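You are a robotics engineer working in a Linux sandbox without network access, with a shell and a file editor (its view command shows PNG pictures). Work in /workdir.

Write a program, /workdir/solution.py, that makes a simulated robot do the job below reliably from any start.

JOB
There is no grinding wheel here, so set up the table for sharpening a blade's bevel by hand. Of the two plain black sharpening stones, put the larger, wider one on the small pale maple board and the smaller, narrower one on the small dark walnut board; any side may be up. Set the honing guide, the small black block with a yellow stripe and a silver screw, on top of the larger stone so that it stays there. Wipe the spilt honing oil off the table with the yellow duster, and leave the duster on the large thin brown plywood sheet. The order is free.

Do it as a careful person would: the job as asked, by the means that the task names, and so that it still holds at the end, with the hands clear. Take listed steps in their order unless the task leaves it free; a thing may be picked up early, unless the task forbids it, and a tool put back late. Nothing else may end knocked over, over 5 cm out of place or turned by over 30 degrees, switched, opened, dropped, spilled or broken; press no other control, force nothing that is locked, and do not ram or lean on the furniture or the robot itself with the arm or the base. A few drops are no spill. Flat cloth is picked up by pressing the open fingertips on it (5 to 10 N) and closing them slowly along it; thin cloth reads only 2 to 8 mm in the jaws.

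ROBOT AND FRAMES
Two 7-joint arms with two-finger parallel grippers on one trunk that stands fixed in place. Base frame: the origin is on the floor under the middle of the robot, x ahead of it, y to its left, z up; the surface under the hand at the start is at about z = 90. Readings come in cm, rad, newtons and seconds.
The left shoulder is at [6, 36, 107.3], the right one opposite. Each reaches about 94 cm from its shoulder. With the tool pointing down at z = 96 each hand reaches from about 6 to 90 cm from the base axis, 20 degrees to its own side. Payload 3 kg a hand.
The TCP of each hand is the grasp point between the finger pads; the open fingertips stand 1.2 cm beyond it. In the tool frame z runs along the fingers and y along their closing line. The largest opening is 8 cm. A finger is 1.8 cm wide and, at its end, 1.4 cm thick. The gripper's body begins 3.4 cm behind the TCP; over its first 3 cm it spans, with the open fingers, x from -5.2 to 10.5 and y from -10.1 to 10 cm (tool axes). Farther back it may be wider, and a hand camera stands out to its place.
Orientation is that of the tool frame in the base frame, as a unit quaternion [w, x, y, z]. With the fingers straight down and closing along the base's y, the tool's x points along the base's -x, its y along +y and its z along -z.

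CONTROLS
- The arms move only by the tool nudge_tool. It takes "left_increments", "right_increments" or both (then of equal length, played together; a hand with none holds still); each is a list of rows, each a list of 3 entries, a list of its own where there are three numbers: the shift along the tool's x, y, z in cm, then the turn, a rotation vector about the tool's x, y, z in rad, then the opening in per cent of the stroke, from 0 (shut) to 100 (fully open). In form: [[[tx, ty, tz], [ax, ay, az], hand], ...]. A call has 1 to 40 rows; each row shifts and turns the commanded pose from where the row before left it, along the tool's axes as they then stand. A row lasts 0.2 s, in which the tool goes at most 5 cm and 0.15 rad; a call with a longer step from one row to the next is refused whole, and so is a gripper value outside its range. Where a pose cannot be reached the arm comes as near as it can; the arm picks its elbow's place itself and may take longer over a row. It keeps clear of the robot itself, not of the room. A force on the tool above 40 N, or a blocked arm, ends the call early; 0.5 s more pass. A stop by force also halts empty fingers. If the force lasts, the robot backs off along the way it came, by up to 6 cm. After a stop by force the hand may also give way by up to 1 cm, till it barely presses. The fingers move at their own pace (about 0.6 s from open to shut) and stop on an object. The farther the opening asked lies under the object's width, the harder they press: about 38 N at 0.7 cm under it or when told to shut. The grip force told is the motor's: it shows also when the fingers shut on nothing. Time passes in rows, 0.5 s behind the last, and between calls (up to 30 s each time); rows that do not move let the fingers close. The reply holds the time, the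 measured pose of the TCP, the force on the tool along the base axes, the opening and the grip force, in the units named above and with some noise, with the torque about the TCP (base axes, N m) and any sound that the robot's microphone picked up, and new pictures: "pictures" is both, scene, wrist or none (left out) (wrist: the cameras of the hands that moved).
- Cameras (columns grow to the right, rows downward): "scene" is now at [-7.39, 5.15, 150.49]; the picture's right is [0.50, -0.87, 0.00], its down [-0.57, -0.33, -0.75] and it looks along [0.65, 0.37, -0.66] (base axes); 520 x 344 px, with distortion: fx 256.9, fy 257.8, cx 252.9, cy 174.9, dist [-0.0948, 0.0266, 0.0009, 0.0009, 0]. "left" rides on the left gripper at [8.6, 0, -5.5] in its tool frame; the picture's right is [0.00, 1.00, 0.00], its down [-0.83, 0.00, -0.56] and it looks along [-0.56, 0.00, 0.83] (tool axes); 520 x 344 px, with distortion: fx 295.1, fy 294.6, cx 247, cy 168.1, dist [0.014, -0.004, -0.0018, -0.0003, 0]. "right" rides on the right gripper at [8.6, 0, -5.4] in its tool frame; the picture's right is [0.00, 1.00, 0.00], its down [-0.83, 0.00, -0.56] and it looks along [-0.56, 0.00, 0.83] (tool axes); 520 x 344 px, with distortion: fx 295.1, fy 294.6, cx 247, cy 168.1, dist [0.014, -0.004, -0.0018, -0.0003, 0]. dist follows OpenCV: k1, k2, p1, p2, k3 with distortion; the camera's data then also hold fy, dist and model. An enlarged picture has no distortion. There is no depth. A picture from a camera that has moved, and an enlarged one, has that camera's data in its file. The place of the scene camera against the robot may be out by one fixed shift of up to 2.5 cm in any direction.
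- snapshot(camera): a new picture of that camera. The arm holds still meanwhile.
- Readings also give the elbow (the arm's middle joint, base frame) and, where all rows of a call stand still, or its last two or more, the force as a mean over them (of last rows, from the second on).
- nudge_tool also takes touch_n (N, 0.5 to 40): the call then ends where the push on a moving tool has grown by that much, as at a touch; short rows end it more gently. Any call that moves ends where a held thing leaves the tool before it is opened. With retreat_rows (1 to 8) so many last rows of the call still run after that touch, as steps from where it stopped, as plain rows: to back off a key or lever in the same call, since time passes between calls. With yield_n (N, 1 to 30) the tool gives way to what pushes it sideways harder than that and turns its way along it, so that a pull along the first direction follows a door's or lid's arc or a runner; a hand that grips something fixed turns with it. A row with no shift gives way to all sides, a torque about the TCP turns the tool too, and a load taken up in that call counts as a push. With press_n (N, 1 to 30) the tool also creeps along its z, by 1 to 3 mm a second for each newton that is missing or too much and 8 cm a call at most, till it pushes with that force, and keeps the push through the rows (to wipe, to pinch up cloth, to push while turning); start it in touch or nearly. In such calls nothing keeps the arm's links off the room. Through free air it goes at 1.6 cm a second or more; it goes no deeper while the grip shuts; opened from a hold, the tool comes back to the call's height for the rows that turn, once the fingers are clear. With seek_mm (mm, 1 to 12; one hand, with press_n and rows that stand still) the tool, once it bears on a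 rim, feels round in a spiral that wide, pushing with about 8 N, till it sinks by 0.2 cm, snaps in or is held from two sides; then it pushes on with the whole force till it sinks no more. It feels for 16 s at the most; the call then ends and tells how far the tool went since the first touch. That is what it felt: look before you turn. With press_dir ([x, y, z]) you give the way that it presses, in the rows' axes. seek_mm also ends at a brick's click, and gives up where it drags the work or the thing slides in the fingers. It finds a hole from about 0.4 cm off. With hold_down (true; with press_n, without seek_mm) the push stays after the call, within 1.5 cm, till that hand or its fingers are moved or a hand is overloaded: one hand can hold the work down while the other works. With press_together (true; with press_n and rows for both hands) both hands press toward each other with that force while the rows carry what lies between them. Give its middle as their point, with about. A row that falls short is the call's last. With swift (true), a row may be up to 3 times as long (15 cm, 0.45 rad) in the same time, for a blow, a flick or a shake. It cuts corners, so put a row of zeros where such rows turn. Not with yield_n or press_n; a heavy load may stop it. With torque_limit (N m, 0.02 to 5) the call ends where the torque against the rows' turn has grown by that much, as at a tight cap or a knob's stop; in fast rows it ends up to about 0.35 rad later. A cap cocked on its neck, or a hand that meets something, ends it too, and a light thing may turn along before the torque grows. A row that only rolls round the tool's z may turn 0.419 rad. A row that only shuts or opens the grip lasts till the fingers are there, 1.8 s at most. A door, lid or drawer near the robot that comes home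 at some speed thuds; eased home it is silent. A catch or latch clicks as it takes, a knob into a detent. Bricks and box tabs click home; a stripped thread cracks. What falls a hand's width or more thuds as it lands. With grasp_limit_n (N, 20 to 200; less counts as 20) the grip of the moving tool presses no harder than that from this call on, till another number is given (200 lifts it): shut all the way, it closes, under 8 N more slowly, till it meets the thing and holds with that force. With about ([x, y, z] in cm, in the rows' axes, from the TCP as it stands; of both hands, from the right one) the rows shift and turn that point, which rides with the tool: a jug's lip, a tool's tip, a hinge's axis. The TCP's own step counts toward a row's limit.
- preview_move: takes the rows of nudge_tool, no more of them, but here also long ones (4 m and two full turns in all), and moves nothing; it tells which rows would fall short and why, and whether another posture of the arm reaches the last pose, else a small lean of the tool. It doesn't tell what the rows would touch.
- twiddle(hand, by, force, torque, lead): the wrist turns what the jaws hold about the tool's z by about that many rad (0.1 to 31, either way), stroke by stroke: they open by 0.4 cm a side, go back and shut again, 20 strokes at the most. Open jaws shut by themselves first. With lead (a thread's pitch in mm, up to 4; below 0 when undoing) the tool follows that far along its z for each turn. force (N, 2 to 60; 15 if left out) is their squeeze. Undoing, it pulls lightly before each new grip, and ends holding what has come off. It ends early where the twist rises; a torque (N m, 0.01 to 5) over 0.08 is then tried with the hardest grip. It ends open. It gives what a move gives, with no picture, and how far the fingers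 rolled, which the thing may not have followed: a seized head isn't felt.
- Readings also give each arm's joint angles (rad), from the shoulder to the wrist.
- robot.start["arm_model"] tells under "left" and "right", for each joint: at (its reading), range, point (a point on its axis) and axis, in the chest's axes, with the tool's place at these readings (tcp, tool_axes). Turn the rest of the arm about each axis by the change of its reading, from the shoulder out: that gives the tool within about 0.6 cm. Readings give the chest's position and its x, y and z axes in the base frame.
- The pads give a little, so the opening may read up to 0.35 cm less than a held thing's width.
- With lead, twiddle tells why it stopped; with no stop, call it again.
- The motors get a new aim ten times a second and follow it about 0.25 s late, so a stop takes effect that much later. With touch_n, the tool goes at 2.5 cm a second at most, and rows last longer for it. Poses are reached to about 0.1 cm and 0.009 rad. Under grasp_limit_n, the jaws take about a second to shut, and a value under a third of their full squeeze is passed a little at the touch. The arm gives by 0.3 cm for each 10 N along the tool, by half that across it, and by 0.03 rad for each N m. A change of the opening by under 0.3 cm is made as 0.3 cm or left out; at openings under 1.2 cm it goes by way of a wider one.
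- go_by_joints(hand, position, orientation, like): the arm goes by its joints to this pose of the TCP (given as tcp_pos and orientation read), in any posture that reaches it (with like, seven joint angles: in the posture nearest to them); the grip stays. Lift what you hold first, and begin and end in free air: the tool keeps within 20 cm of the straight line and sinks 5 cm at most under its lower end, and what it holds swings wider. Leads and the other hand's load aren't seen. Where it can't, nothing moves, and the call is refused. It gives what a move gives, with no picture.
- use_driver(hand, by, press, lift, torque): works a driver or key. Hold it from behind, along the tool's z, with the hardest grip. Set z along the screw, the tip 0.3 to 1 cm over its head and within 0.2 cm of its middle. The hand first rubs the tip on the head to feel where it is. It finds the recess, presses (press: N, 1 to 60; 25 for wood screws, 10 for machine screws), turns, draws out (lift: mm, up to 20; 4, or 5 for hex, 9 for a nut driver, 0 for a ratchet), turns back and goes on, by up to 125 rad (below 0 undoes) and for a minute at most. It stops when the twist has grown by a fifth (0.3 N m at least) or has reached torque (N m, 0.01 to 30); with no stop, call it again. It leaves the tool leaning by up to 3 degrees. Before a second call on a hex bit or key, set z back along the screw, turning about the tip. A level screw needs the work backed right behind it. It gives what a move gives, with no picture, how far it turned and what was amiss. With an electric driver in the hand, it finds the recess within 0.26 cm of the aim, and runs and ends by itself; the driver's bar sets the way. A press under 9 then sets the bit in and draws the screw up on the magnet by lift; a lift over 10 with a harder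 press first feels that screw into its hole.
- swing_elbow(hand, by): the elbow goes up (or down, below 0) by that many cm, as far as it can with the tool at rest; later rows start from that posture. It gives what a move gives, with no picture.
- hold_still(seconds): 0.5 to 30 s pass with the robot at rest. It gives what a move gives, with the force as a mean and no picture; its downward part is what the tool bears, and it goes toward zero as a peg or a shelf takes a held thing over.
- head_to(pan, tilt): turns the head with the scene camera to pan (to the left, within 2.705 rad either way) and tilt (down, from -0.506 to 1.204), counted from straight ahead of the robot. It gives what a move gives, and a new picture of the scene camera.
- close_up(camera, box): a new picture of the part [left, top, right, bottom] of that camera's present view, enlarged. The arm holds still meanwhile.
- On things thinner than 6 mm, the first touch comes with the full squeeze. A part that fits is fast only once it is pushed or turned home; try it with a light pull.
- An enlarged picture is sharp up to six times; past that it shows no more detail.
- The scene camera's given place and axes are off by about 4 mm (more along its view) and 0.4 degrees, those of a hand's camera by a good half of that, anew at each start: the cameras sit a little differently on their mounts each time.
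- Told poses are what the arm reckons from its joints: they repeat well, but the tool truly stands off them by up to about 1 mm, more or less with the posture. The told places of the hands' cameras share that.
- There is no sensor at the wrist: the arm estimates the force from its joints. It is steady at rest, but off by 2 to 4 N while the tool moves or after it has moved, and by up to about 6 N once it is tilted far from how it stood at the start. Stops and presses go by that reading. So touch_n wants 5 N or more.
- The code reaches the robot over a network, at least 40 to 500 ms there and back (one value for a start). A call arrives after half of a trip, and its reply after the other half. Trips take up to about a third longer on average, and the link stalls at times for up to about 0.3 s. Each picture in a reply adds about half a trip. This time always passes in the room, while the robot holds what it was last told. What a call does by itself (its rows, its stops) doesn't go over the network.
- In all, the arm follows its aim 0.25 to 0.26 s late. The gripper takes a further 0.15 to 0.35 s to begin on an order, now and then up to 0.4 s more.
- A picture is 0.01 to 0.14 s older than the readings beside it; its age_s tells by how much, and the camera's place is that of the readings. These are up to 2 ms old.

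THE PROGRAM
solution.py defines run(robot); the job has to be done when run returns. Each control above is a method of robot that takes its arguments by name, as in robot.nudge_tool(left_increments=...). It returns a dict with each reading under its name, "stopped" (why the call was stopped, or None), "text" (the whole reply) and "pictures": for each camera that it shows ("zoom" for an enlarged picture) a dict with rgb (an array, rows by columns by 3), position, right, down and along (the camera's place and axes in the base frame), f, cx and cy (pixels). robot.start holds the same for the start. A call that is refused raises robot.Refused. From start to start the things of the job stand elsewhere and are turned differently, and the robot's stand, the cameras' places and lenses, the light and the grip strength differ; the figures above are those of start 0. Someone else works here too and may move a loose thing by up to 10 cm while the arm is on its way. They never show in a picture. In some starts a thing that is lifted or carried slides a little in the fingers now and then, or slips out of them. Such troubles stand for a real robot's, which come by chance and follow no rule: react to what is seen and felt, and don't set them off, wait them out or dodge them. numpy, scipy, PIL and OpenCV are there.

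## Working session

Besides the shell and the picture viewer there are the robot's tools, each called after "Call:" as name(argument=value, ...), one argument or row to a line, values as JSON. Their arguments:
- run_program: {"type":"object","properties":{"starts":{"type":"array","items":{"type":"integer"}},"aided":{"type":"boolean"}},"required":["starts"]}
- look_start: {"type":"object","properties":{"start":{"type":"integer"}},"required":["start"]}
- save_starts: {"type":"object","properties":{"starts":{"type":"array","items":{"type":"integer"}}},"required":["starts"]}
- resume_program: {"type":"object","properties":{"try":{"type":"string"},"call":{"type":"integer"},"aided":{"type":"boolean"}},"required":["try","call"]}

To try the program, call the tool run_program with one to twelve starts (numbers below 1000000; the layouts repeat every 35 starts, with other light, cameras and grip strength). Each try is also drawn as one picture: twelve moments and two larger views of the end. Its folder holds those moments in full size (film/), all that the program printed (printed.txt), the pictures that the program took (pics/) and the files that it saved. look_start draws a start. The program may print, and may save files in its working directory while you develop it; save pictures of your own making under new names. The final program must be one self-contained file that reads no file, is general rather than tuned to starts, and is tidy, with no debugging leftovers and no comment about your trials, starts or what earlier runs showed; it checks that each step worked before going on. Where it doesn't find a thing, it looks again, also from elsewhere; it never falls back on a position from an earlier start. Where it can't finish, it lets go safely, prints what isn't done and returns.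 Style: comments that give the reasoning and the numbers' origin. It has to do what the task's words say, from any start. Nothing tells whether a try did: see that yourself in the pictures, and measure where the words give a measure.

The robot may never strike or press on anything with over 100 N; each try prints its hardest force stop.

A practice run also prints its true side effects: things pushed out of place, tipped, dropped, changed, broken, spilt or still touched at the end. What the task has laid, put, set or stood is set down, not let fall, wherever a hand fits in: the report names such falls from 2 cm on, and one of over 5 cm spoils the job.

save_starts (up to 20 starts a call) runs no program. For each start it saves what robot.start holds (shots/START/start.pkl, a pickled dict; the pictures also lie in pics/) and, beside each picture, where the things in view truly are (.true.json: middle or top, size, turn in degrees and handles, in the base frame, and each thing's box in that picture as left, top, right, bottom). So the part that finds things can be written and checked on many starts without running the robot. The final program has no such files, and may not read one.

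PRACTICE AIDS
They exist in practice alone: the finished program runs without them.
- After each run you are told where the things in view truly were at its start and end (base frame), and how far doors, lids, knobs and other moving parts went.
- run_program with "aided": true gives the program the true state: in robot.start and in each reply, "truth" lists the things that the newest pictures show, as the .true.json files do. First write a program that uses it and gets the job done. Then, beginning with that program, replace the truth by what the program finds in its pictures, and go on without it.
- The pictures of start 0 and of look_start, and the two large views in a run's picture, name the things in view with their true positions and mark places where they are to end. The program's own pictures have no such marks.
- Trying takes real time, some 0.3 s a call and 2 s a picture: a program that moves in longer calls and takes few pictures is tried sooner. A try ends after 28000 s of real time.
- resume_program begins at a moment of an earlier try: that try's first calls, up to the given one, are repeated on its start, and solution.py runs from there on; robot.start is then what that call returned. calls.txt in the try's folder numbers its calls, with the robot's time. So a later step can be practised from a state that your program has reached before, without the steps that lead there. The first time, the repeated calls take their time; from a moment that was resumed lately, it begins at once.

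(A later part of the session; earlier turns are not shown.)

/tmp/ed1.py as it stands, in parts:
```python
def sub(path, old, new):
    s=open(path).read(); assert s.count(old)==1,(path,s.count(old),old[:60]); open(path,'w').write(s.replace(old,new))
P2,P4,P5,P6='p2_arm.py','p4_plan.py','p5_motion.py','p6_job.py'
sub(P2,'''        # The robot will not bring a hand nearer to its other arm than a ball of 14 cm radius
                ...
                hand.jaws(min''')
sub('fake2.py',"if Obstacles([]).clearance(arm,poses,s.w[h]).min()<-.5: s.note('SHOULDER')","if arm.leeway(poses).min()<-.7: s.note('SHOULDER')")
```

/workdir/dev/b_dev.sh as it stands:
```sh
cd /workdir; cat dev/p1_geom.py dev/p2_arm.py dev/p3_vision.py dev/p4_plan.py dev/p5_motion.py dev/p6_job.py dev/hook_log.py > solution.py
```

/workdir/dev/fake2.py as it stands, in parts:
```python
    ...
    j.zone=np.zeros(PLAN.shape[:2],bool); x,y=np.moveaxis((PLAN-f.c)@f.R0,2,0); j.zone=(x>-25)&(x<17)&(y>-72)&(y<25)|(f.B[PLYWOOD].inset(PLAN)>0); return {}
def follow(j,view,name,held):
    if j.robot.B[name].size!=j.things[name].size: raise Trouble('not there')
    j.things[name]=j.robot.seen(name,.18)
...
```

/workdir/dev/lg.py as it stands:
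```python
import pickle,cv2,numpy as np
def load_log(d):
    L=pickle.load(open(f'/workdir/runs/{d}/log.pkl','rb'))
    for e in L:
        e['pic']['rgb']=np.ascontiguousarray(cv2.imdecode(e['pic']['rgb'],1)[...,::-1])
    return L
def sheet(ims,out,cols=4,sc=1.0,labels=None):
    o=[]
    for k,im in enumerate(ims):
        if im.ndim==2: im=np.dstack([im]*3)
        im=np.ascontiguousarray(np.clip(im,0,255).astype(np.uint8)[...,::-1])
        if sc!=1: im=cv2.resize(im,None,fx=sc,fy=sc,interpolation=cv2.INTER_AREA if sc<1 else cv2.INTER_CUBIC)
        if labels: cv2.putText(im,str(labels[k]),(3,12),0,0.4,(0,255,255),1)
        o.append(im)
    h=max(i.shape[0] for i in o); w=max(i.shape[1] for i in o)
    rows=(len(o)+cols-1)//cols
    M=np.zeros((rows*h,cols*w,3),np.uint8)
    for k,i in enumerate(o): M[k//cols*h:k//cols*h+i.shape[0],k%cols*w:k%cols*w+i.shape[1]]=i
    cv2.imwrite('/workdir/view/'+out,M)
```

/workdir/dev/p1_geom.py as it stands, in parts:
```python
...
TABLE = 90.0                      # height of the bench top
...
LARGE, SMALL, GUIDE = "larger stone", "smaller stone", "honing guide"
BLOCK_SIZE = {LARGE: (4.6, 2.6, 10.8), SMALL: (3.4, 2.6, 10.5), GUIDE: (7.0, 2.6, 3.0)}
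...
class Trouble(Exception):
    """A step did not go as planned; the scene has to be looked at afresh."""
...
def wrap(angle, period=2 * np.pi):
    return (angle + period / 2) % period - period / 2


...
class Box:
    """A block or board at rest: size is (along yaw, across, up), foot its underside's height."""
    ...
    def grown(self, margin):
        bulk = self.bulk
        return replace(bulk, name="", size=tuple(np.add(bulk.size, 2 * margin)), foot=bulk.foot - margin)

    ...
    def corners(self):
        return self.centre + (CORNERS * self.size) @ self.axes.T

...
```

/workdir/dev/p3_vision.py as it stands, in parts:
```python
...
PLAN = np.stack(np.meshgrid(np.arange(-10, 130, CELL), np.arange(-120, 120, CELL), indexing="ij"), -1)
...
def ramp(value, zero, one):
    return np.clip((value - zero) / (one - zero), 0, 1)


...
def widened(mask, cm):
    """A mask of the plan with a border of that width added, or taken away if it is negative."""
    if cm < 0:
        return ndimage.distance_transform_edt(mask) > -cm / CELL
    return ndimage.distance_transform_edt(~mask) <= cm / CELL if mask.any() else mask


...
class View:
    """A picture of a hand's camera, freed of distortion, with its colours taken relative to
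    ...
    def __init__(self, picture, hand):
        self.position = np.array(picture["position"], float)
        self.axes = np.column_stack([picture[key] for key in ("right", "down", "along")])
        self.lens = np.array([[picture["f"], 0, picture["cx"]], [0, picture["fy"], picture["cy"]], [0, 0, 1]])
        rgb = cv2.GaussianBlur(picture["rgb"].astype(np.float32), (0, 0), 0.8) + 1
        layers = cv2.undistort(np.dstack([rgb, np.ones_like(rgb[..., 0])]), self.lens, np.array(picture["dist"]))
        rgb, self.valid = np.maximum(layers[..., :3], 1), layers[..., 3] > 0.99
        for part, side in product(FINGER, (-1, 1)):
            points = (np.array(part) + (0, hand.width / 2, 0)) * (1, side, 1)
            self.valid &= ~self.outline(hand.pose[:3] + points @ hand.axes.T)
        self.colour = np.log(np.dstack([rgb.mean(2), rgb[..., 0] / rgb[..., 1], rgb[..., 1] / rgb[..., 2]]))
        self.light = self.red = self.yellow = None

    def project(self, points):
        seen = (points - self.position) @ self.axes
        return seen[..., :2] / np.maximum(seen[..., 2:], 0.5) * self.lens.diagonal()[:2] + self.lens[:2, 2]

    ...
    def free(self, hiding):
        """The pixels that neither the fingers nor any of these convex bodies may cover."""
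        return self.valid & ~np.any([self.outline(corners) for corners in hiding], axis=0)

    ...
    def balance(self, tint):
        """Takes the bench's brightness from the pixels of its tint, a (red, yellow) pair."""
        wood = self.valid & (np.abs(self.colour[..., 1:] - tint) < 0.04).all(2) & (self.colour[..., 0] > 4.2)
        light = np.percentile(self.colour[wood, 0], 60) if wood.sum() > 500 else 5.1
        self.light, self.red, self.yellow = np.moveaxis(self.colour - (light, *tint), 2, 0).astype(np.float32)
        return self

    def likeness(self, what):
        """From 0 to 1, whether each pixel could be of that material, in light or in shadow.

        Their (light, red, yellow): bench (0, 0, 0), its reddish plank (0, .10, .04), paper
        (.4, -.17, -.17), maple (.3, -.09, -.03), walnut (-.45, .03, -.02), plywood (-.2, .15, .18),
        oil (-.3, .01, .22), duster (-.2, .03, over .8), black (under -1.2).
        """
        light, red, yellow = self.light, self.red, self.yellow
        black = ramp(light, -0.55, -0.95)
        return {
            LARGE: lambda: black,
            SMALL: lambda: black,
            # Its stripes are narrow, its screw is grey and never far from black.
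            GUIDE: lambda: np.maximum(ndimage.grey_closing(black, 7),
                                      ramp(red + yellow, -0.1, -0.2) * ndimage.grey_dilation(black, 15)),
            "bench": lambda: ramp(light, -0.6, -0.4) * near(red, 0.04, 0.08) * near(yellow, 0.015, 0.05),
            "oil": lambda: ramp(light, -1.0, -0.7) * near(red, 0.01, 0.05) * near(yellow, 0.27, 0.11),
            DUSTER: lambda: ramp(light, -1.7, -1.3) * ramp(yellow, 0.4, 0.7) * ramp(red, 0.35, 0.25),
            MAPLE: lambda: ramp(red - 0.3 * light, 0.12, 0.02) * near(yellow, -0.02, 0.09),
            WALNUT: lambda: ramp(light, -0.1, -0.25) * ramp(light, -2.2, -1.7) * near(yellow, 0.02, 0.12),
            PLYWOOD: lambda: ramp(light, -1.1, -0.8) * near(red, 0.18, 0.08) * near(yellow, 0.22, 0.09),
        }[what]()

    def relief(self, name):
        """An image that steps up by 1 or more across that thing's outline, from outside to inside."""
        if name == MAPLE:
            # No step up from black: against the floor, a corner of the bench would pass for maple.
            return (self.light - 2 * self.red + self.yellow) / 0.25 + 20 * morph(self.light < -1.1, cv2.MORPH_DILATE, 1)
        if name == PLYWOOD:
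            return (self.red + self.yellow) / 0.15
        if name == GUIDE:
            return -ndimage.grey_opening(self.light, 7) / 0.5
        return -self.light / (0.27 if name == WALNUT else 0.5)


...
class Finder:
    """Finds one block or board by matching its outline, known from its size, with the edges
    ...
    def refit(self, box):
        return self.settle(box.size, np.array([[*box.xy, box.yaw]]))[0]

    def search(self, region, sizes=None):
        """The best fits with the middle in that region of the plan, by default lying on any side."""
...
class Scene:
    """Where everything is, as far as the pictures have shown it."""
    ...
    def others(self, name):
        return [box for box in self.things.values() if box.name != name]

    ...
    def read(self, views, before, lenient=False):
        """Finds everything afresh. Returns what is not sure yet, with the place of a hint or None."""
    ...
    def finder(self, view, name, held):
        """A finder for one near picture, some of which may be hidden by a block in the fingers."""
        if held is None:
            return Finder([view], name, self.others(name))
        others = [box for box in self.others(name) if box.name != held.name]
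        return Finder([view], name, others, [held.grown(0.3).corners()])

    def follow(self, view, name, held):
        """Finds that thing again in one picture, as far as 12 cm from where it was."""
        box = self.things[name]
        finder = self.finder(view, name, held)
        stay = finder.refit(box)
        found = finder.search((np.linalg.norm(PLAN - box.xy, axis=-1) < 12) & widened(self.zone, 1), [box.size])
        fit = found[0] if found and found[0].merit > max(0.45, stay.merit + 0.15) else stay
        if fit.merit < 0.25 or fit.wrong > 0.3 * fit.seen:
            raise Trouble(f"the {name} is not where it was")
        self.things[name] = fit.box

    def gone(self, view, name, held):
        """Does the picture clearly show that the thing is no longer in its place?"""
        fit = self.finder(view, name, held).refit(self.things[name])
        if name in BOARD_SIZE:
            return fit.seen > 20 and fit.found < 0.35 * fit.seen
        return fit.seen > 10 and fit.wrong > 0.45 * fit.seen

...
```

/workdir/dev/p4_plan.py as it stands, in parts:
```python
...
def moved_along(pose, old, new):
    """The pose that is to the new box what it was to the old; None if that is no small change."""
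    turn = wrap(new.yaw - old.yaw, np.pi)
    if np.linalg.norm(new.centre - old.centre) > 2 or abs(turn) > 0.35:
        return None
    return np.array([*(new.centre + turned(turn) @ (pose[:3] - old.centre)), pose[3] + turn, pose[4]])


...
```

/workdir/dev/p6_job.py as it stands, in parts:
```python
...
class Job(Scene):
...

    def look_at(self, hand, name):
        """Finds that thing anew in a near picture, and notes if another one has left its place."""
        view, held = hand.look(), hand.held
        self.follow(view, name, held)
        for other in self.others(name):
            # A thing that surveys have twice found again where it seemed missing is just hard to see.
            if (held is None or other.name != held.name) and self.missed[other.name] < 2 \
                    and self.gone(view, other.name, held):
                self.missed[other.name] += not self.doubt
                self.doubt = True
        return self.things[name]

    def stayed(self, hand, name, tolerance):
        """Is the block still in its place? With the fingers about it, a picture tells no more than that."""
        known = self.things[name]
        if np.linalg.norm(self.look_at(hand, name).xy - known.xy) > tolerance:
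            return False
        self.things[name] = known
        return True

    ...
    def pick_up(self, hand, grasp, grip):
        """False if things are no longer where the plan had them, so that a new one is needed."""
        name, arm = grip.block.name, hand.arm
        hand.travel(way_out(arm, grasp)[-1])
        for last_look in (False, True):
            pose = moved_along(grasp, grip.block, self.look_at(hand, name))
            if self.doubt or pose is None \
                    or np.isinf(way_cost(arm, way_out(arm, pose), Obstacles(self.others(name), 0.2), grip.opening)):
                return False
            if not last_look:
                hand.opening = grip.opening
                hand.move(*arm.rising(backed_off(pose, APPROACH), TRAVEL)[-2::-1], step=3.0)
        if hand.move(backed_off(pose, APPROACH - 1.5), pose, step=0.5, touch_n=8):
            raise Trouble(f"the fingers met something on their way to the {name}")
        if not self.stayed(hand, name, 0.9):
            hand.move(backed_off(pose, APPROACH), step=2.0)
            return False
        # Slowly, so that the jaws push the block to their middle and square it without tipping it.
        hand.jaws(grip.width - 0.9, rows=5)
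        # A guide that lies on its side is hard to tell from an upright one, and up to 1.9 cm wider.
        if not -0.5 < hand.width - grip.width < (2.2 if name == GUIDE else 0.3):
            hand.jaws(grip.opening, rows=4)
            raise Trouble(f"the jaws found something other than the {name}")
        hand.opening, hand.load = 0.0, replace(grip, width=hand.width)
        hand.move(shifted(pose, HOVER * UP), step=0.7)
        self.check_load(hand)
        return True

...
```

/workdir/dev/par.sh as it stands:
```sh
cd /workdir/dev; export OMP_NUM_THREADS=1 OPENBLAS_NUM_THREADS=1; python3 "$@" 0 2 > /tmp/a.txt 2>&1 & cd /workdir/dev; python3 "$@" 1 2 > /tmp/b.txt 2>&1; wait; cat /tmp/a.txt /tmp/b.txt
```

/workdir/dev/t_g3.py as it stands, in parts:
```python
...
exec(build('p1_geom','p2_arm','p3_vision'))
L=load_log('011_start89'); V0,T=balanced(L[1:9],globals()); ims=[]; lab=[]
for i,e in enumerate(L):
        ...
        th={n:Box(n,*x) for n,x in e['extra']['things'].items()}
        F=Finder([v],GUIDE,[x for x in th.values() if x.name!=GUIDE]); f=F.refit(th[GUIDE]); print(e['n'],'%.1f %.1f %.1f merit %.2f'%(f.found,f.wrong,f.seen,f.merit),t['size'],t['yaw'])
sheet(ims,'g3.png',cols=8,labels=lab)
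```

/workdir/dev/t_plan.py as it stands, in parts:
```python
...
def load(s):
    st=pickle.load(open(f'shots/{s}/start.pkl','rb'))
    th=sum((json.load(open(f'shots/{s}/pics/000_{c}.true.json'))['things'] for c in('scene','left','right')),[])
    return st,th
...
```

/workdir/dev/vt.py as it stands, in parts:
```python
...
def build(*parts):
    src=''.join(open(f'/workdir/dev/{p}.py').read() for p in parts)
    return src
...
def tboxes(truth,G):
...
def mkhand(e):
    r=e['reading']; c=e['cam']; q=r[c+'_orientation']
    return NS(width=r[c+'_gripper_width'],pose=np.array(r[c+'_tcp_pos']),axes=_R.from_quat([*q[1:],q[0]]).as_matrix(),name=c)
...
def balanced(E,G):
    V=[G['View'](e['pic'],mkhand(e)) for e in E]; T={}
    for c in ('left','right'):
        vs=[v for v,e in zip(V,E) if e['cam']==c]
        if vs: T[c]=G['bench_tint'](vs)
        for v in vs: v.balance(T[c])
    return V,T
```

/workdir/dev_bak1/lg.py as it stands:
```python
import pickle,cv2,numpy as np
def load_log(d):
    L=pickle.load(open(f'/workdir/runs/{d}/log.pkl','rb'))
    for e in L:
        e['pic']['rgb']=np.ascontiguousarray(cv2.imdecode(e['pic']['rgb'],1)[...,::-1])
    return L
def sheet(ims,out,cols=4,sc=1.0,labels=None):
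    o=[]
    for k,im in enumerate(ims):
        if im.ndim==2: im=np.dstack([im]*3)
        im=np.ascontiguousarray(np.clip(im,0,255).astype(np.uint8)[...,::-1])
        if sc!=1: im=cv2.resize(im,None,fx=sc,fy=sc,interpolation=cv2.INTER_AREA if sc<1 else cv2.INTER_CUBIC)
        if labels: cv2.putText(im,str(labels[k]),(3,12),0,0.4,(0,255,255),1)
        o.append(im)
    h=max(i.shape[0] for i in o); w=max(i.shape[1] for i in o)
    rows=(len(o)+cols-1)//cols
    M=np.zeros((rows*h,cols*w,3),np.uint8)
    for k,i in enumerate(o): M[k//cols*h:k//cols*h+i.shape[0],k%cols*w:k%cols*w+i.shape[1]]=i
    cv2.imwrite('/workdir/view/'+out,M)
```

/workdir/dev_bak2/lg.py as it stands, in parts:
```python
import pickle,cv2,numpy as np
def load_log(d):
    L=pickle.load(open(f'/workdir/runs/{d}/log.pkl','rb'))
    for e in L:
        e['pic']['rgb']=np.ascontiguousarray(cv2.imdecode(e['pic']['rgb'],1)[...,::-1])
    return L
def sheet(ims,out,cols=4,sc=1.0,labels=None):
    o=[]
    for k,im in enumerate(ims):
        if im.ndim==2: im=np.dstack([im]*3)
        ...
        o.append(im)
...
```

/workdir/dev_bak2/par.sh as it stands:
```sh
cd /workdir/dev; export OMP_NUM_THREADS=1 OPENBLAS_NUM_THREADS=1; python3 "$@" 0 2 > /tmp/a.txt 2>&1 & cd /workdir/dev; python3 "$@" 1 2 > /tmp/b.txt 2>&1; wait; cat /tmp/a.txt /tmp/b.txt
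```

View /workdir/view/g3.png

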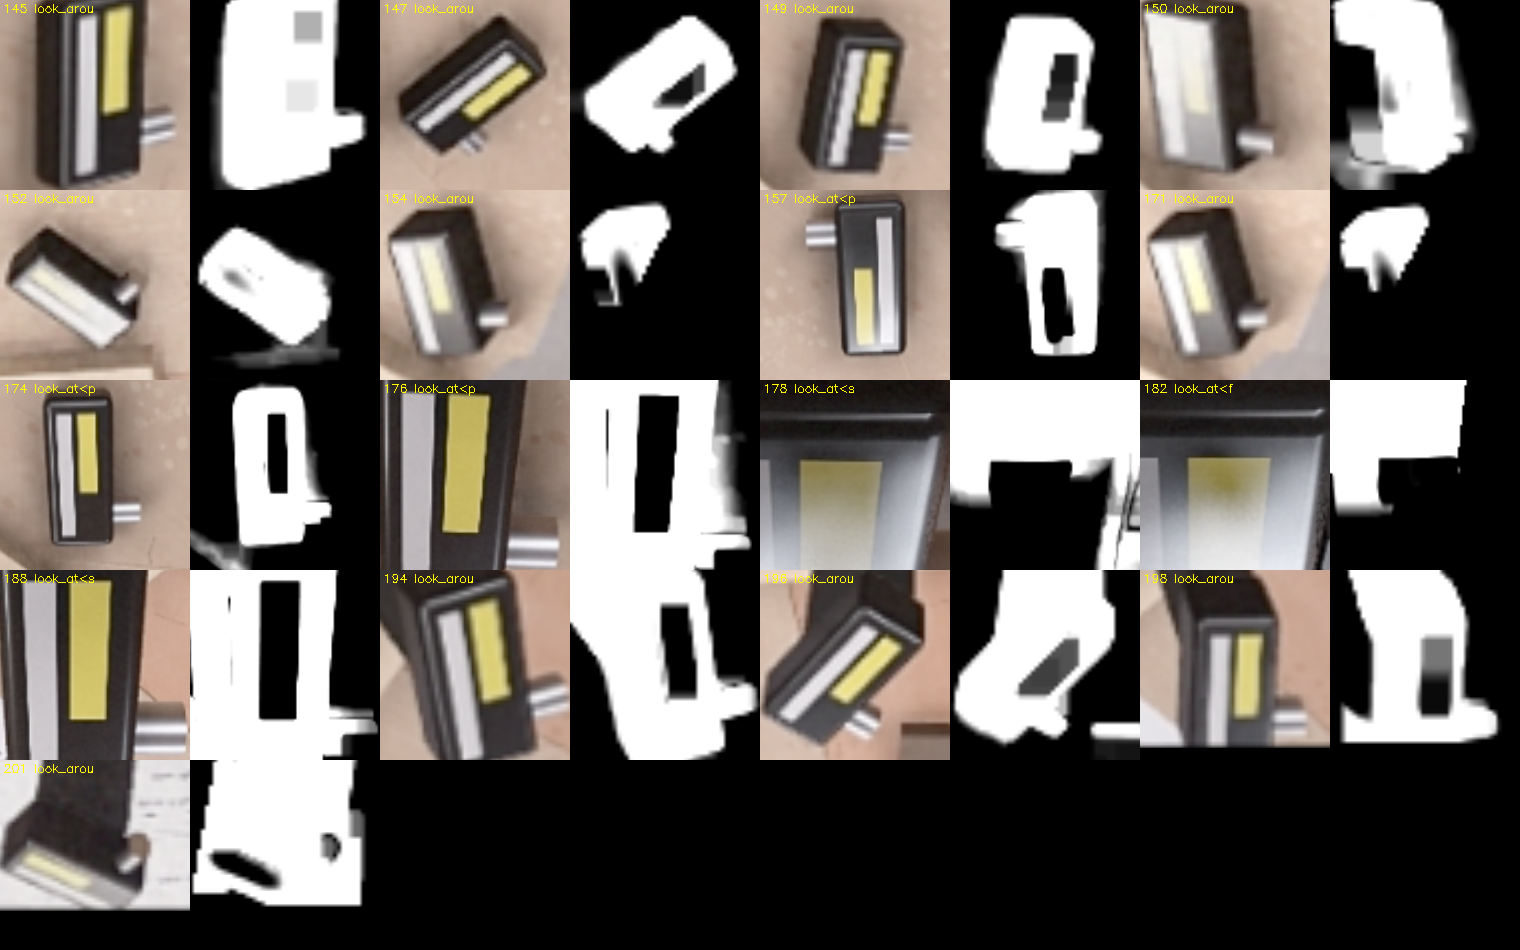

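```bash
cd /workdir/dev && cat > t_g4.py <<'EOF'
"""near looks at the guide: merit and error of follow()"""
from vt import *
exec(build('p1_geom','p2_arm','p3_vision'))
sets=sorted(os.path.basename(d) for pat in sys.argv[1].split(',') for d in glob.glob('/workdir/runs/'+pat))[int(sys.argv[-2])::int(sys.argv[-1])]
R={}
for d in sets:
    L=load_log(d); V0,T=balanced(L[1:9],globals())
    for e in L:
        if not e['tag'].startswith(('look_at<pick_up','look_at<stayed')): continue
        t=[t for t in e['truth'] or [] if t['name']=='honing guide']
        if not t: continue
        t=t[0]; hp=np.array(e['reading'][e['cam']+'_tcp_pos']); th={n:Box(n,*x) for n,x in e['extra']['things'].items()}
        if min(BLOCK_SIZE,key=lambda n:np.linalg.norm(th[n].xy-hp[:2])-.5*(n==GUIDE and th[n].foot>99))!=GUIDE: continue
        v=View(e['pic'],mkhand(e)).balance(T[e['cam']])
        F=Finder([v],GUIDE,[x for x in th.values() if x.name!=GUIDE]); f=F.refit(th[GUIDE])
        k=('lying ' if t['tilt']>45 else '')+('top' if t['centre'][2]>99 else 'far' if hp[2]>112 else 'mid' if hp[2]>96 else 'in')
        R.setdefault(k,[]).append((f.merit,f.wrong/max(f.seen,1),np.linalg.norm(f.box.xy-t['centre'][:2]),abs(np.degrees(wrap(f.box.yaw-np.radians(t['yaw']),np.pi)))))
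for k,r in sorted(R.items()):
    r=np.array(r); print(k,len(r),'merit min/mean %.2f %.2f'%(r[:,0].min(),r[:,0].mean()),'wrong max %.2f'%r[:,1].max(),'err mean/max %.2f %.2f'%(r[:,2].mean(),r[:,2].max()),'yaw %.0f %.0f'%(r[:,3].mean(),r[:,3].max()))
EOF
python3 t_g4.py '010_*,011_*' 0 1 > /tmp/before.txt & 
cd /workdir/dev; sleep 3; cat > /tmp/ed4.py <<'EOF'
exec(open('/tmp/ed1.py').read().split("P2,P4")[0])
P3='p3_vision.py'
sub(P3,'''        self.light = self.red = self.yellow = None
''','''        self.light = self.red = self.yellow = None
        self.stripe = 1 + 2 * int(0.6 * picture["f"] / (self.position[2] - TABLE))      # pixels in 1.2 cm of bench
''')
sub(P3,'''            # Its stripes are narrow, its screw is grey and never far from black.
            GUIDE: lambda: np.maximum(ndimage.grey_closing(black, 7),
                                      ramp(red + yellow, -0.1, -0.2) * ndimage.grey_dilation(black, 15)),
''','''            # Its stripes and its screw are narrow, grey or yellow, and never far from black.
            GUIDE: lambda: np.maximum(ndimage.grey_closing(black, self.stripe),
                                      np.maximum(ramp(red + yellow, -0.1, -0.2), ramp(yellow, 0.3, 0.45))
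                                      * ndimage.grey_dilation(black, 2 * self.stripe + 1)),
''')
sub(P3,'''            return -ndimage.grey_opening(self.light, 7) / 0.5''','''            return np.maximum(-ndimage.grey_opening(self.light, self.stripe) / 0.5, 1.6 * self.likeness(GUIDE))''')
EOF
python3 /tmp/ed4.py; python3 t_g4.py '010_*,011_*' 0 1 > /tmp/after.txt; wait; cat /tmp/before.txt; echo; cat /tmp/after.txt
```

```text
far 32 merit min/mean -0.71 0.67 wrong max 0.94 err mean/max 0.34 3.12 yaw 2 36
in 29 merit min/mean 0.48 0.65 wrong max 0.14 err mean/max 0.24 0.54 yaw 1 10
lying far 2 merit min/mean 0.17 0.25 wrong max 0.24 err mean/max 0.63 0.65 yaw 2 3
lying in 1 merit min/mean 0.25 0.25 wrong max 0.27 err mean/max 0.39 0.39 yaw 23 23
lying mid 1 merit min/mean 0.32 0.32 wrong max 0.22 err mean/max 0.55 0.55 yaw 0 0
lying top 1 merit min/mean 0.30 0.30 wrong max 0.17 err mean/max 0.34 0.34 yaw 1 1
mid 32 merit min/mean -0.20 0.68 wrong max 0.59 err mean/max 0.31 2.52 yaw 2 30
top 41 merit min/mean 0.24 0.50 wrong max 0.19 err mean/max 0.54 1.91 yaw 2 8

far 32 merit min/mean -0.71 0.66 wrong max 0.94 err mean/max 0.33 3.12 yaw 2 36
in 29 merit min/mean 0.40 0.63 wrong max 0.17 err mean/max 0.26 0.55 yaw 1 9
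lying far 2 merit min/mean 0.31 0.33 wrong max 0.23 err mean/max 0.68 0.73 yaw 1 1
lying in 1 merit min/mean 0.25 0.25 wrong max 0.22 err mean/max 1.95 1.95 yaw 21 21
lying mid 1 merit min/mean 0.34 0.34 wrong max 0.20 err mean/max 0.57 0.57 yaw 1 1
lying top 1 merit min/mean 0.37 0.37 wrong max 0.16 err mean/max 1.15 1.15 yaw 1 1
mid 32 merit min/mean -0.29 0.68 wrong max 0.64 err mean/max 0.32 2.48 yaw 1 6
top 41 merit min/mean 0.29 0.50 wrong max 0.20 err mean/max 0.64 1.76 yaw 2 17
```

```bash
cd /workdir/dev && cat > t_g5.py <<'EOF'
from vt import *
exec(build('p1_geom','p2_arm','p3_vision'))
L=load_log('011_start89'); V0,T=balanced(L[1:9],globals()); ims=[]
for e in L:
    if e['n'] not in(157,174,176): continue
    v=View(e['pic'],mkhand(e)).balance(T[e['cam']]); th={n:Box(n,*x) for n,x in e['extra']['things'].items()}
    F=Finder([v],GUIDE,[x for x in th.values() if x.name!=GUIDE])
    for size in ((7,2.6,3),(7,3,2.6)):
        f=F.refit(replace(th[GUIDE],size=size)); print(e['n'],size,'%.1f %.1f %.1f merit %.2f'%(f.found,f.wrong,f.seen,f.merit),v.stripe)
    S=3 if e['n']<176 else 1.4; h=150; uv=v.project(f.box.centre); M=np.array([[S,0,h-S*uv[0]],[0,S,h-S*uv[1]]])
    im=cv2.undistort(e['pic']['rgb'],v.lens,np.array(e['pic']['dist']))
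    for x in (im,np.dstack([v.likeness(GUIDE)*255]*3),np.dstack([v.relief(GUIDE)*60]*3)):
        x=np.ascontiguousarray(np.clip(cv2.warpAffine(x,M,(2*h,2*h)),0,255).astype(np.uint8))
        cv2.polylines(x,[cv2.convexHull(((v.project(f.box.corners())-uv)*S+h).astype(np.int32))],True,(0,255,0),1); ims.append(x)
sheet(ims,'g3.png',cols=3)
EOF
python3 t_g5.py; sed -i "s/R.setdefault(k,\[\])/f.merit<.2 and print(d,e['n'],k,round(f.merit,2)); R.setdefault(k,[])/" t_g4.py; python3 t_g4.py '010_*,011_*' 0 1 | head -4
```

```text
157 (7, 2.6, 3) 12.5 4.5 20.0 merit 0.31 11
157 (7, 3, 2.6) 15.3 3.0 20.7 merit 0.46 11
174 (7, 2.6, 3) 13.1 4.1 19.9 merit 0.34 11
174 (7, 3, 2.6) 20.6 0.0 20.6 merit 0.77 11
176 (7, 2.6, 3) 12.2 3.8 18.4 merit 0.34 23
176 (7, 3, 2.6) 18.4 0.3 19.0 merit 0.72 23
011_start74 109 mid -0.29
011_start74 112 far -0.71
far 32 merit min/mean -0.71 0.66 wrong max 0.94 err mean/max 0.33 3.12 yaw 2 36
in 29 merit min/mean 0.40 0.63 wrong max 0.17 err mean/max 0.26 0.55 yaw 1 9
```

View /workdir/view/g3.png

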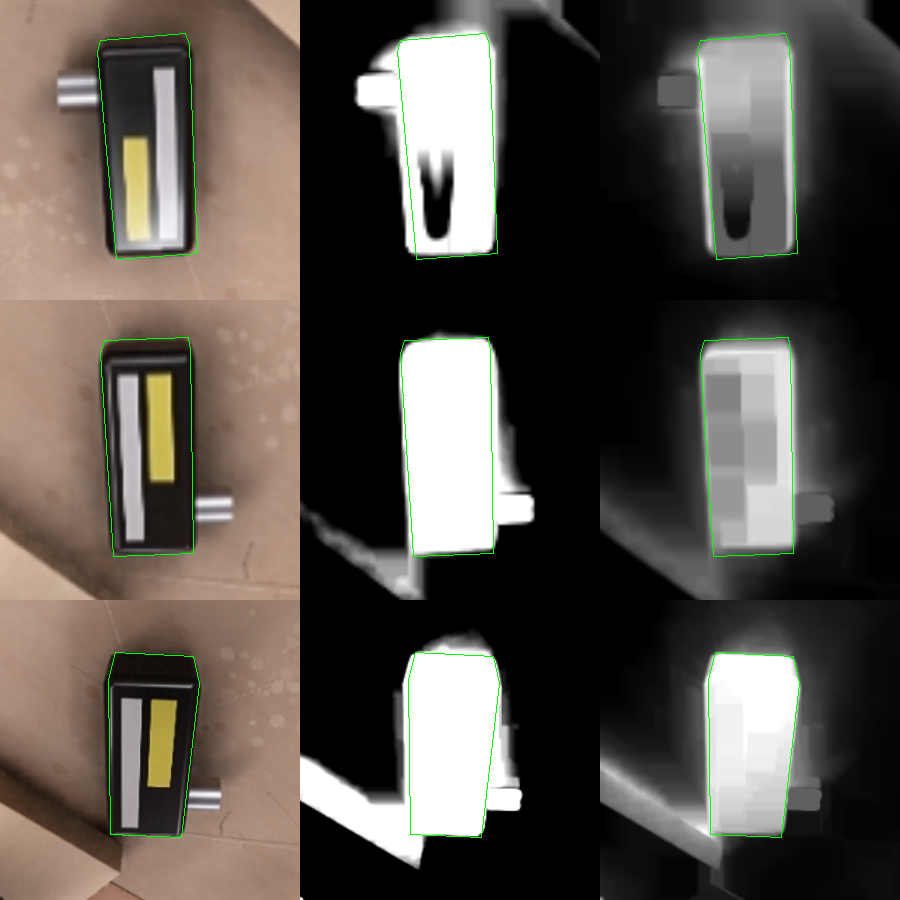

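```bash
cd /workdir && grep -n -E '^(##|!!)' runs/011_start74/trace.txt | cut -c1-200 | tail -16; awk '$1>=104 && $1<=118' runs/011_start74/trace.txt | cut -c1-150; python3 - <<'EOF'
import pickle
L=pickle.load(open('/workdir/runs/011_start74/log.pkl','rb'))
for e in L:
    if 85<e['n']<125:
        print(e['n'],e['tag'][:20],[(t['centre'],t['yaw']) for t in e['truth'] or [] if t['name']=='honing guide'])
EOF
```

```text
63:## look wa(49.8 63.1 90.0 y65 h1.2)[e-0.1 0.4 z0.0 a-2 t0] HELD sm(49.4 63.3 93.8 y7 h10.5)[e-0.1 0.1 z2.0 a-0 t0] 
70:## look sm(50.1 63.2 91.2 y4 h10.5)[e0.2 0.2 z0.0 a-1 t0]  
74:## look ho(22.7 17.4 90.0 y69 h3.0)[e0.2 0.3 z0.0 a2 t0]  
76:## look ho(22.5 17.1 90.0 y66 h3.0)[e-0.0 0.0 z0.0 a-1 t0]  
78:## look ho(22.5 17.1 90.0 y66 h3.0)[e-0.0 0.0 z0.0 a-1 t0]  
87:## look ho(36.5 34.5 90.0 y19 h3.0)[e0.1 0.0 z0.0 a-1 t0]  
91:## look ho(36.4 34.9 90.0 y20 h3.0)[e-0.0 0.4 z0.0 a0 t0]  
93:## look ho(35.3 38.3 90.0 y18 h3.0)[e0.3 -1.2 z0.0 a2 t0]  
96:## look ho(33.8 43.7 90.0 y14 h3.0)[e-0.2 0.4 z0.0 a-0 t0]  
98:## look ho(33.8 43.7 90.0 y14 h3.0)[e-0.2 0.4 z0.0 a-0 t0]  
100:## look ho(33.9 43.5 90.0 y14 h3.0)[e-0.1 0.2 z0.0 a-0 t0]  
102:## look ho(33.9 43.6 90.0 y16 h3.0)[e-0.1 0.3 z0.0 a2 t0]  
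106:## look la(48.6 43.7 91.8 y42 h10.8)[e-0.2 0.4 z0.0 a-2 t0] HELD ho(45.5 47.4 105.0 y44 h3.0)[e-0.0 0.1 z-0.0 a0 t0] 
112:## look ho(48.3 43.9 102.6 y42 h3.0)[e-0.3 0.3 z0.0 a0 t0]  
120:## read 6 ma(49.2 43.4 90.0 y0 h1.8)[e0.2 0.4 z0.0 a0 t0] wa(49.5 63.2 90.0 y67 h1.2)[e-0.4 0.5 z0.0 a0 t0] pl(43.0 16.5 90.0 y-0 h0.6)[e-0.0 -0.2 z0.0 a1 t0] la(49.0 43.7 91.8 y43 h10.8)[e0.2 0.4
124:## read 8 ma(49.1 43.4 90.0 y-1 h1.8)[e0.1 0.4 z0.0 a-1 t0] wa(49.6 63.4 90.0 y67 h1.2)[e-0.3 0.7 z0.0 a0 t0] pl(43.0 16.5 90.0 y-0 h0.6)[e0.0 -0.2 z0.0 a1 t0] la(48.8 43.8 91.8 y46 h10.8)[e-0.0 0
104 t250 w590 r nudge play<rise<move_block p[33.19, 30.96, 119.03] F[0.0, 0.7, 1.2] w6.8 el[15.4, -16.11, 131.41] q4 1.138 
105 t255 w593 r go_by travel<make_room<take_turn p[54.75, -24.83, 131.0] F[2.1, 0.9, -0.2] w6.8 el[9.7, -35.09, 139.71] q4 1.611 
106 t257 w595 l go_by travel<pick_up<move_block p[38.8, 35.34, 119.03] F[1.4, 0.5, 1.5] w5.98 el[-5.01, 35.61, 138.1] q4 2.306 
108 t260 w597 l nudge play<pick_up<move_block p[38.55, 35.72, 100.09] F[0.3, 2.1, 3.4] w6.8 el[-1.4, 35.71, 139.08] q4 2.714 
110 t262 w599 l nudge play<rise<move_block p[38.56, 35.76, 119.04] F[-0.2, 0.2, -0.5] w6.8 el[-5.19, 35.61, 137.99] q4 2.311 
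111 t264 w601 l go_by travel<pick_up<move_block p[37.59, 39.02, 119.03] F[1.6, 0.7, 1.9] w6.8 el[-5.7, 34.59, 137.8] q4 2.323 
113 t266 w604 l go_by travel<pick_up<move_block p[36.14, 44.37, 119.07] F[-0.7, -0.5, 1.1] w6.8 el[-5.81, 33.0, 137.61] q4 2.33 
115 t269 w606 l nudge play<pick_up<move_block p[36.15, 44.32, 100.04] F[0.1, -0.1, 1.6] w6.8 el[-2.28, 33.99, 138.81] q4 2.74 
117 t273 w610 l nudge play<pick_up<move_block p[34.56, 43.72, 92.29] F[0.3, 0.9, 0.9] w6.8 el[1.29, 35.0, 139.59] q4 2.883 
86 look_at<stayed<set_d [([22.5, 17.1, 92.2], -113.0)]
90 look_at<pick_up<move [([22.5, 17.1, 92.2], -113.0)]
92 look_at<pick_up<move [([22.5, 17.1, 92.2], -113.0)]
94 look_at<stayed<pick_ [([22.5, 17.1, 92.2], -113.0)]
103 look_at<stayed<set_d [([36.4, 34.5, 92.2], -160.0)]
107 look_at<pick_up<move [([36.4, 34.5, 92.2], -160.0)]
109 look_at<pick_up<move [([35.0, 39.5, 92.2], -164.0)]
112 look_at<pick_up<move [([34.0, 43.3, 92.2], -166.0)]
114 look_at<pick_up<move [([34.0, 43.3, 92.2], -166.0)]
116 look_at<pick_up<move [([34.0, 43.3, 92.2], -166.0)]
118 look_at<stayed<pick_ [([34.0, 43.3, 92.2], -166.0)]
122 look_at<find_support [([45.5, 47.3, 107.2], -136.0)]
```

```bash
cd /workdir/dev; cat > /tmp/ed5.py <<'EOF'
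exec(open('/tmp/ed1.py').read().split("P2,P4")[0])
P3='p3_vision.py'
sub(P3,'''        found = finder.search((np.linalg.norm(PLAN - box.xy, axis=-1) < 12) & widened(self.zone, 1), [box.size])
''','''        # Only a near picture tells which side of the guide is up.
        found = finder.search((np.linalg.norm(PLAN - box.xy, axis=-1) < 12) & widened(self.zone, 1),
                              None if name == GUIDE else [box.size])
''')
sub('p4_plan.py','''    if np.linalg.norm(new.centre - old.centre) > 2 or abs(turn) > 0.35:''','''    if np.linalg.norm(new.centre - old.centre) > 2 or abs(turn) > 0.35 or new.size != old.size:''')
sub('p6_job.py','''        # A guide that lies on its side is hard to tell from an upright one, and up to 1.9 cm wider.
        if not -0.5 < hand.width - grip.width < (2.2 if name == GUIDE else 0.3):
''','''        # The guide may lie on another side than it seemed, and the jaws may have met its screw.
        least, most = (2.2, 4.8) if name == GUIDE else (grip.width - 0.5, grip.width + 0.3)
        if not least < hand.width < most:
''')
EOF
python3 /tmp/ed5.py; cat > t_g6.py <<'EOF'
"""near looks at the guide: what follow() makes of them"""
from vt import *
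exec(build('p1_geom','p2_arm','p3_vision'))
sets=sorted(os.path.basename(d) for pat in sys.argv[1].split(',') for d in glob.glob('/workdir/runs/'+pat))[int(sys.argv[-2])::int(sys.argv[-1])]
n=0
for d in sets:
    L=load_log(d); V0,T=balanced(L[1:9],globals()); S=Scene(); S.read(V0,{})
    for e in L:
        if not e['tag'].startswith(('look_at<pick_up','look_at<stayed')): continue
        t=[t for t in e['truth'] or [] if t['name']=='honing guide']
        if not t: continue
        t=t[0]; hp=np.array(e['reading'][e['cam']+'_tcp_pos']); th={n:Box(n,*x) for n,x in e['extra']['things'].items()}
        if min(BLOCK_SIZE,key=lambda n:np.linalg.norm(th[n].xy-hp[:2])-.5*(n==GUIDE and th[n].foot>99))!=GUIDE: continue
        v=View(e['pic'],mkhand(e)).balance(T[e['cam']]); S.things=dict(th); n+=1
        k=('lying ' if t['tilt']>45 else '')+('top' if t['centre'][2]>99 else 'far' if hp[2]>112 else 'mid' if hp[2]>96 else 'in')
        try: S.follow(v,GUIDE,None)
        except Trouble: print(d,e['n'],k,'TROUBLE'); continue
        b=S.things[GUIDE]; er=np.linalg.norm(b.xy-t['centre'][:2])
        if b.size[2]!=3.0 or er>.9 or t['tilt']>45: print(d,e['n'],k,b.size,'e%.1f'%er)
print(n)
EOF
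sh par.sh t_g6.py '007_*,010_*,011_*'
```

```text
007_start7 91 mid (3.0, 7.0, 2.6) e1.0
010_start1 156 top (7.0, 2.6, 3.0) e1.6
010_start11 130 top (7.0, 2.6, 3.0) e1.0
75
007_start2 146 top TROUBLE
007_start2 148 top TROUBLE
007_start2 150 top TROUBLE
010_start12 132 top (7.0, 2.6, 3.0) e1.1
010_start12 160 top (7.0, 2.6, 3.0) e1.2
010_start12 242 top (7.0, 2.6, 3.0) e1.1
010_start12 244 top (7.0, 2.6, 3.0) e1.8
010_start12 246 top (7.0, 2.6, 3.0) e0.9
010_start12 308 top (3.0, 7.0, 2.6) e5.3
010_start12 332 top (7.0, 2.6, 3.0) e1.0
010_start12 334 top (7.0, 2.6, 3.0) e1.7
010_start4 180 in (3.0, 7.0, 2.6) e1.2
011_start74 109 mid (3.0, 7.0, 2.6) e1.2
011_start74 112 far (3.0, 7.0, 2.6) e0.5
011_start77 90 mid (7.0, 2.6, 3.0) e1.1
011_start77 102 top (7.0, 2.6, 3.0) e1.3
011_start89 157 lying far (3.0, 7.0, 2.6) e1.0
011_start89 174 lying far (3.0, 7.0, 2.6) e0.8
011_start89 176 lying mid (3.0, 7.0, 2.6) e0.8
011_start89 178 lying in TROUBLE
011_start89 188 lying top (2.6, 3.0, 7.0) e9.8
142
```

```bash
cd /workdir/dev && cat > t_g7.py <<'EOF'
from vt import *
exec(build('p1_geom','p2_arm','p3_vision'))
ims=[]
for d,ns in (('011_start77',(88,90,92)),('007_start7',(91,)),('010_start4',(180,)),('011_start74',(112,))):
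    L=load_log(d); V0,T=balanced(L[1:9],globals()); S=Scene(); S.read(V0,{})
    for e in L:
        if e['n'] not in ns: continue
        v=View(e['pic'],mkhand(e)).balance(T[e['cam']]); S.things={n:Box(n,*x) for n,x in e['extra']['things'].items()}
        S.follow(v,GUIDE,None); b=S.things[GUIDE]; tb=tboxes(e['truth'],globals())[GUIDE]
        sc=np.linalg.norm(v.position-b.centre)/12; h=130; uv=v.project(b.centre); M=np.array([[sc,0,h-sc*uv[0]],[0,sc,h-sc*uv[1]]])
        im=cv2.undistort(e['pic']['rgb'],v.lens,np.array(e['pic']['dist']))
        for x in (255*(im/255.)**.7,np.dstack([v.relief(GUIDE)*60*v.free([o.grown(.25).corners() for o in S.others(GUIDE) if o.name in BLOCK_SIZE])]*3)):
            x=np.ascontiguousarray(np.clip(cv2.warpAffine(x,M,(2*h,2*h)),0,255).astype(np.uint8))
            for bb,c in((b,(255,0,0)),(tb,(0,255,0))): cv2.polylines(x,[cv2.convexHull(((v.project(bb.corners())-uv)*sc+h).astype(np.int32))],True,c,1)
            ims.append(x)
sheet(ims,'g3.png',cols=6)
EOF
python3 t_g7.py
```

```text
(no output)
```

View /workdir/view/g3.png

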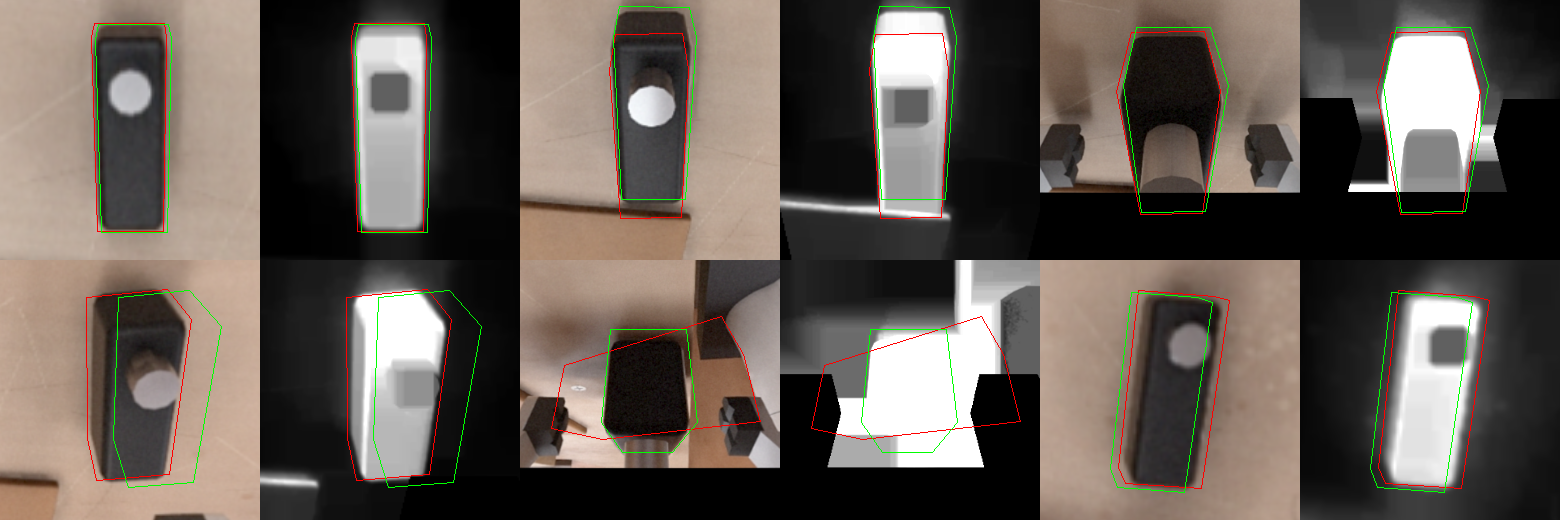

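```bash
cd /workdir/dev && cat > /tmp/ed6.py <<'EOF'
exec(open('/tmp/ed1.py').read().split("P2,P4")[0])
P3='p3_vision.py'
sub(P3,'''        self.stripe = 1 + 2 * int(0.6 * picture["f"] / (self.position[2] - TABLE))      # pixels in 1.2 cm of bench
''','')
sub(P3,'grey_closing(black, self.stripe)','grey_closing(black, 7)')
sub(P3,'grey_dilation(black, 2 * self.stripe + 1)','grey_dilation(black, 15)')
sub(P3,'grey_opening(self.light, self.stripe)','grey_opening(self.light, 7)')
EOF
python3 /tmp/ed6.py; sed -i 's/,v.stripe)/)/' t_g5.py; python3 t_g5.py; sh par.sh t_g6.py '007_*,010_*,011_*' | grep -v -E '010_start12|007_start2'
```

```text
157 (7, 2.6, 3) 12.2 5.7 20.0 merit 0.25
157 (7, 3, 2.6) 14.3 3.0 20.7 merit 0.42
174 (7, 2.6, 3) 12.9 4.2 19.9 merit 0.33
174 (7, 3, 2.6) 20.6 0.0 20.6 merit 0.77
176 (7, 2.6, 3) 12.0 4.1 18.4 merit 0.32
176 (7, 3, 2.6) 16.0 1.3 19.0 merit 0.59
007_start7 91 mid (7.0, 2.6, 3.0) e1.2
75
007_start17 91 mid (3.0, 7.0, 2.6) e0.1
010_start4 180 in (3.0, 7.0, 2.6) e0.6
011_start74 109 mid (3.0, 7.0, 2.6) e1.2
011_start74 112 far (3.0, 7.0, 2.6) e0.5
011_start77 90 mid (7.0, 2.6, 3.0) e1.0
011_start89 157 lying far (7.0, 2.6, 3.0) e1.3
011_start89 174 lying far (3.0, 7.0, 2.6) e0.8
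011_start89 176 lying mid (3.0, 7.0, 2.6) e0.8
011_start89 178 lying in (7.0, 2.6, 3.0) e0.4
011_start89 188 lying top (7.0, 2.6, 3.0) e1.0
142
```

```bash
cd /workdir/dev && cat > /tmp/ed7.py <<'EOF'
exec(open('/tmp/ed1.py').read().split("P2,P4")[0])
P3,P6='p3_vision.py','p6_job.py'
sub(P3,'''    def follow(self, view, name, held):
        """Finds that thing again in one picture, as far as 12 cm from where it was."""''','''    def follow(self, view, name, held, lenient):
        """Finds that thing again in one picture, as far as 12 cm from where it was. If lenient,
        a picture that shows neither it nor its empty place leaves it where it was."""''')
sub(P3,'''        if fit.merit < 0.25 or fit.wrong > 0.3 * fit.seen:
            raise Trouble(f"the {name} is not where it was")
        self.things[name] = fit.box
''','''        if fit.merit > 0.25 and fit.wrong < 0.3 * fit.seen:
            self.things[name] = fit.box
        elif not lenient or self.gone(view, name, held):
            raise Trouble(f"the {name} is not where it was")
''')
sub(P6,'def look_at(self, hand, name):','def look_at(self, hand, name, lenient=False):')
sub(P6,'self.follow(view, name, held)','self.follow(view, name, held, lenient)')
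sub(P6,'self.look_at(hand, name).xy - known.xy','self.look_at(hand, name, lenient=True).xy - known.xy')
sub('fake2.py','def follow(j,view,name,held):','def follow(j,view,name,held,lenient):')
for f in ('t_g6.py','t_g7.py'): sub(f,'S.follow(v,GUIDE,None)','S.follow(v,GUIDE,None,False)')
EOF
python3 /tmp/ed7.py; timeout 570 sh par.sh fake2.py "range(1000,1018)" | cut -c1-520
```

```text
(no output)
```

```bash
sleep 100; pgrep -fa fake2; cat /tmp/a.txt /tmp/b.txt | cut -c1-520
```

```text
1000 ok t=297 cpu=44 du l off 0.0 wipe lay0 t0 | l sm home t-31 [50. 65.] | l la home t-39 [40. 41.] | slip la | Trouble: the left hand the held thing left the tool. | r ho home t22 [38. 37.] | r ho park t12 [24. 22.] | r la home t22 [39. 40.] | r ho home t22 [39. 40.]
1002 ok t=241 cpu=69 l sm home t12 [80.  7.] | slip sm | Trouble: the left hand the held thing left the tool. | l sm home t-22 [80.  7.] | du l off 0.0 wipe lay0 t0 | l la home t-22 [73. -6.] | r ho home t-0 [74. -6.]
1004 ok t=207 cpu=44 l la home t-12 [70. -9.] | du l off 6.0 wipe lay0 t0 | l sm home t-31 [83. 13.] | l ho home t-12 [70. -8.]
1006 ok t=203 cpu=26 l sm home t-31 [84.  6.] | du l off 0.0 wipe lay0 t0 | l la home t-0 [66.  1.] | r ho home t-0 [67.  1.]
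1008 ok t=234 cpu=17 l sm home t-0 [60. 57.] | du l off 0.0 wipe lay0 t0 | l la home t-12 [67. 43.] | slip la | Trouble: the left hand the held thing left the tool. | l la home t-0 [66. 43.] | l ho home t-0 [66. 43.]
1010 ok t=205 cpu=26 du l off 6.0 wipe lay0 t0 | l sm home t-12 [80. 13.] | r la home t-0 [72. -5.] | r ho home t-0 [72. -5.]
1001 ok t=236 cpu=76 r sm home t-31 [ 89. -15.] | du l off 6.0 wipe lay3 t-22 | l la home t22 [ 67. -16.] | slip la | Trouble: the left hand the held thing left the tool. | r la home t-0 [ 67. -16.] | r ho home t-0 [ 67. -16.]
1003 ok t=199 cpu=35 l la home t-22 [50. 42.] | l sm home t-12 [54. 62.] | du l off 0.0 wipe lay0 t0 | l ho home t-12 [50. 42.]
1005 ok t=210 cpu=25 r la home t-12 [ 73. -11.] | du l off 0.0 wipe lay0 t0 | l sm home t-31 [83.  4.] | slip sm | Trouble: the left hand the held thing left the tool. | r ho home t-0 [ 73. -10.]
1007 ok t=231 cpu=33 l sm park t-0 [52. 26.] | du l off 0.0 wipe lay0 t0 | l sm home t-0 [63. 53.] | l la home t-0 [67. 33.] | l ho home t-0 [67. 33.]
1009 ok t=206 cpu=48 l la home t-12 [71. -1.] | du l off 0.0 wipe lay0 t0 | l sm home t-12 [81. 14.] | r ho home t-0 [71. -2.]
1011 FAIL['ho'] t=199 cpu=98 l sm home t-39 [55. 59.] | du l off 0.0 wipe lay0 t0 | l la home t-39 [44. 43.] | Not done: the honing guide is not on the larger stone.
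1013 ok t=199 cpu=17 l la home t-22 [45. 40.] | l sm home t-0 [57. 55.] | du l off 0.0 wipe lay0 t0 | r ho home t22 [44. 39.]
1015 ok t=205 cpu=36 l la home t-0 [63.  3.] | du l off 6.0 wipe lay0 t0 | l sm home t-22 [83. 15.] | l ho home t-12 [63.  2.]
1017 ok t=243 cpu=30 du l off 2.0 wipe lay2 t-22 | slip du | Trouble: the left hand the held thing left the tool. | du r off 0.0  lay0 t0 | r sm home t-39 [87. -5.] | l la home t-12 [69. -9.] | r ho home t-0 [70. -9.]
```

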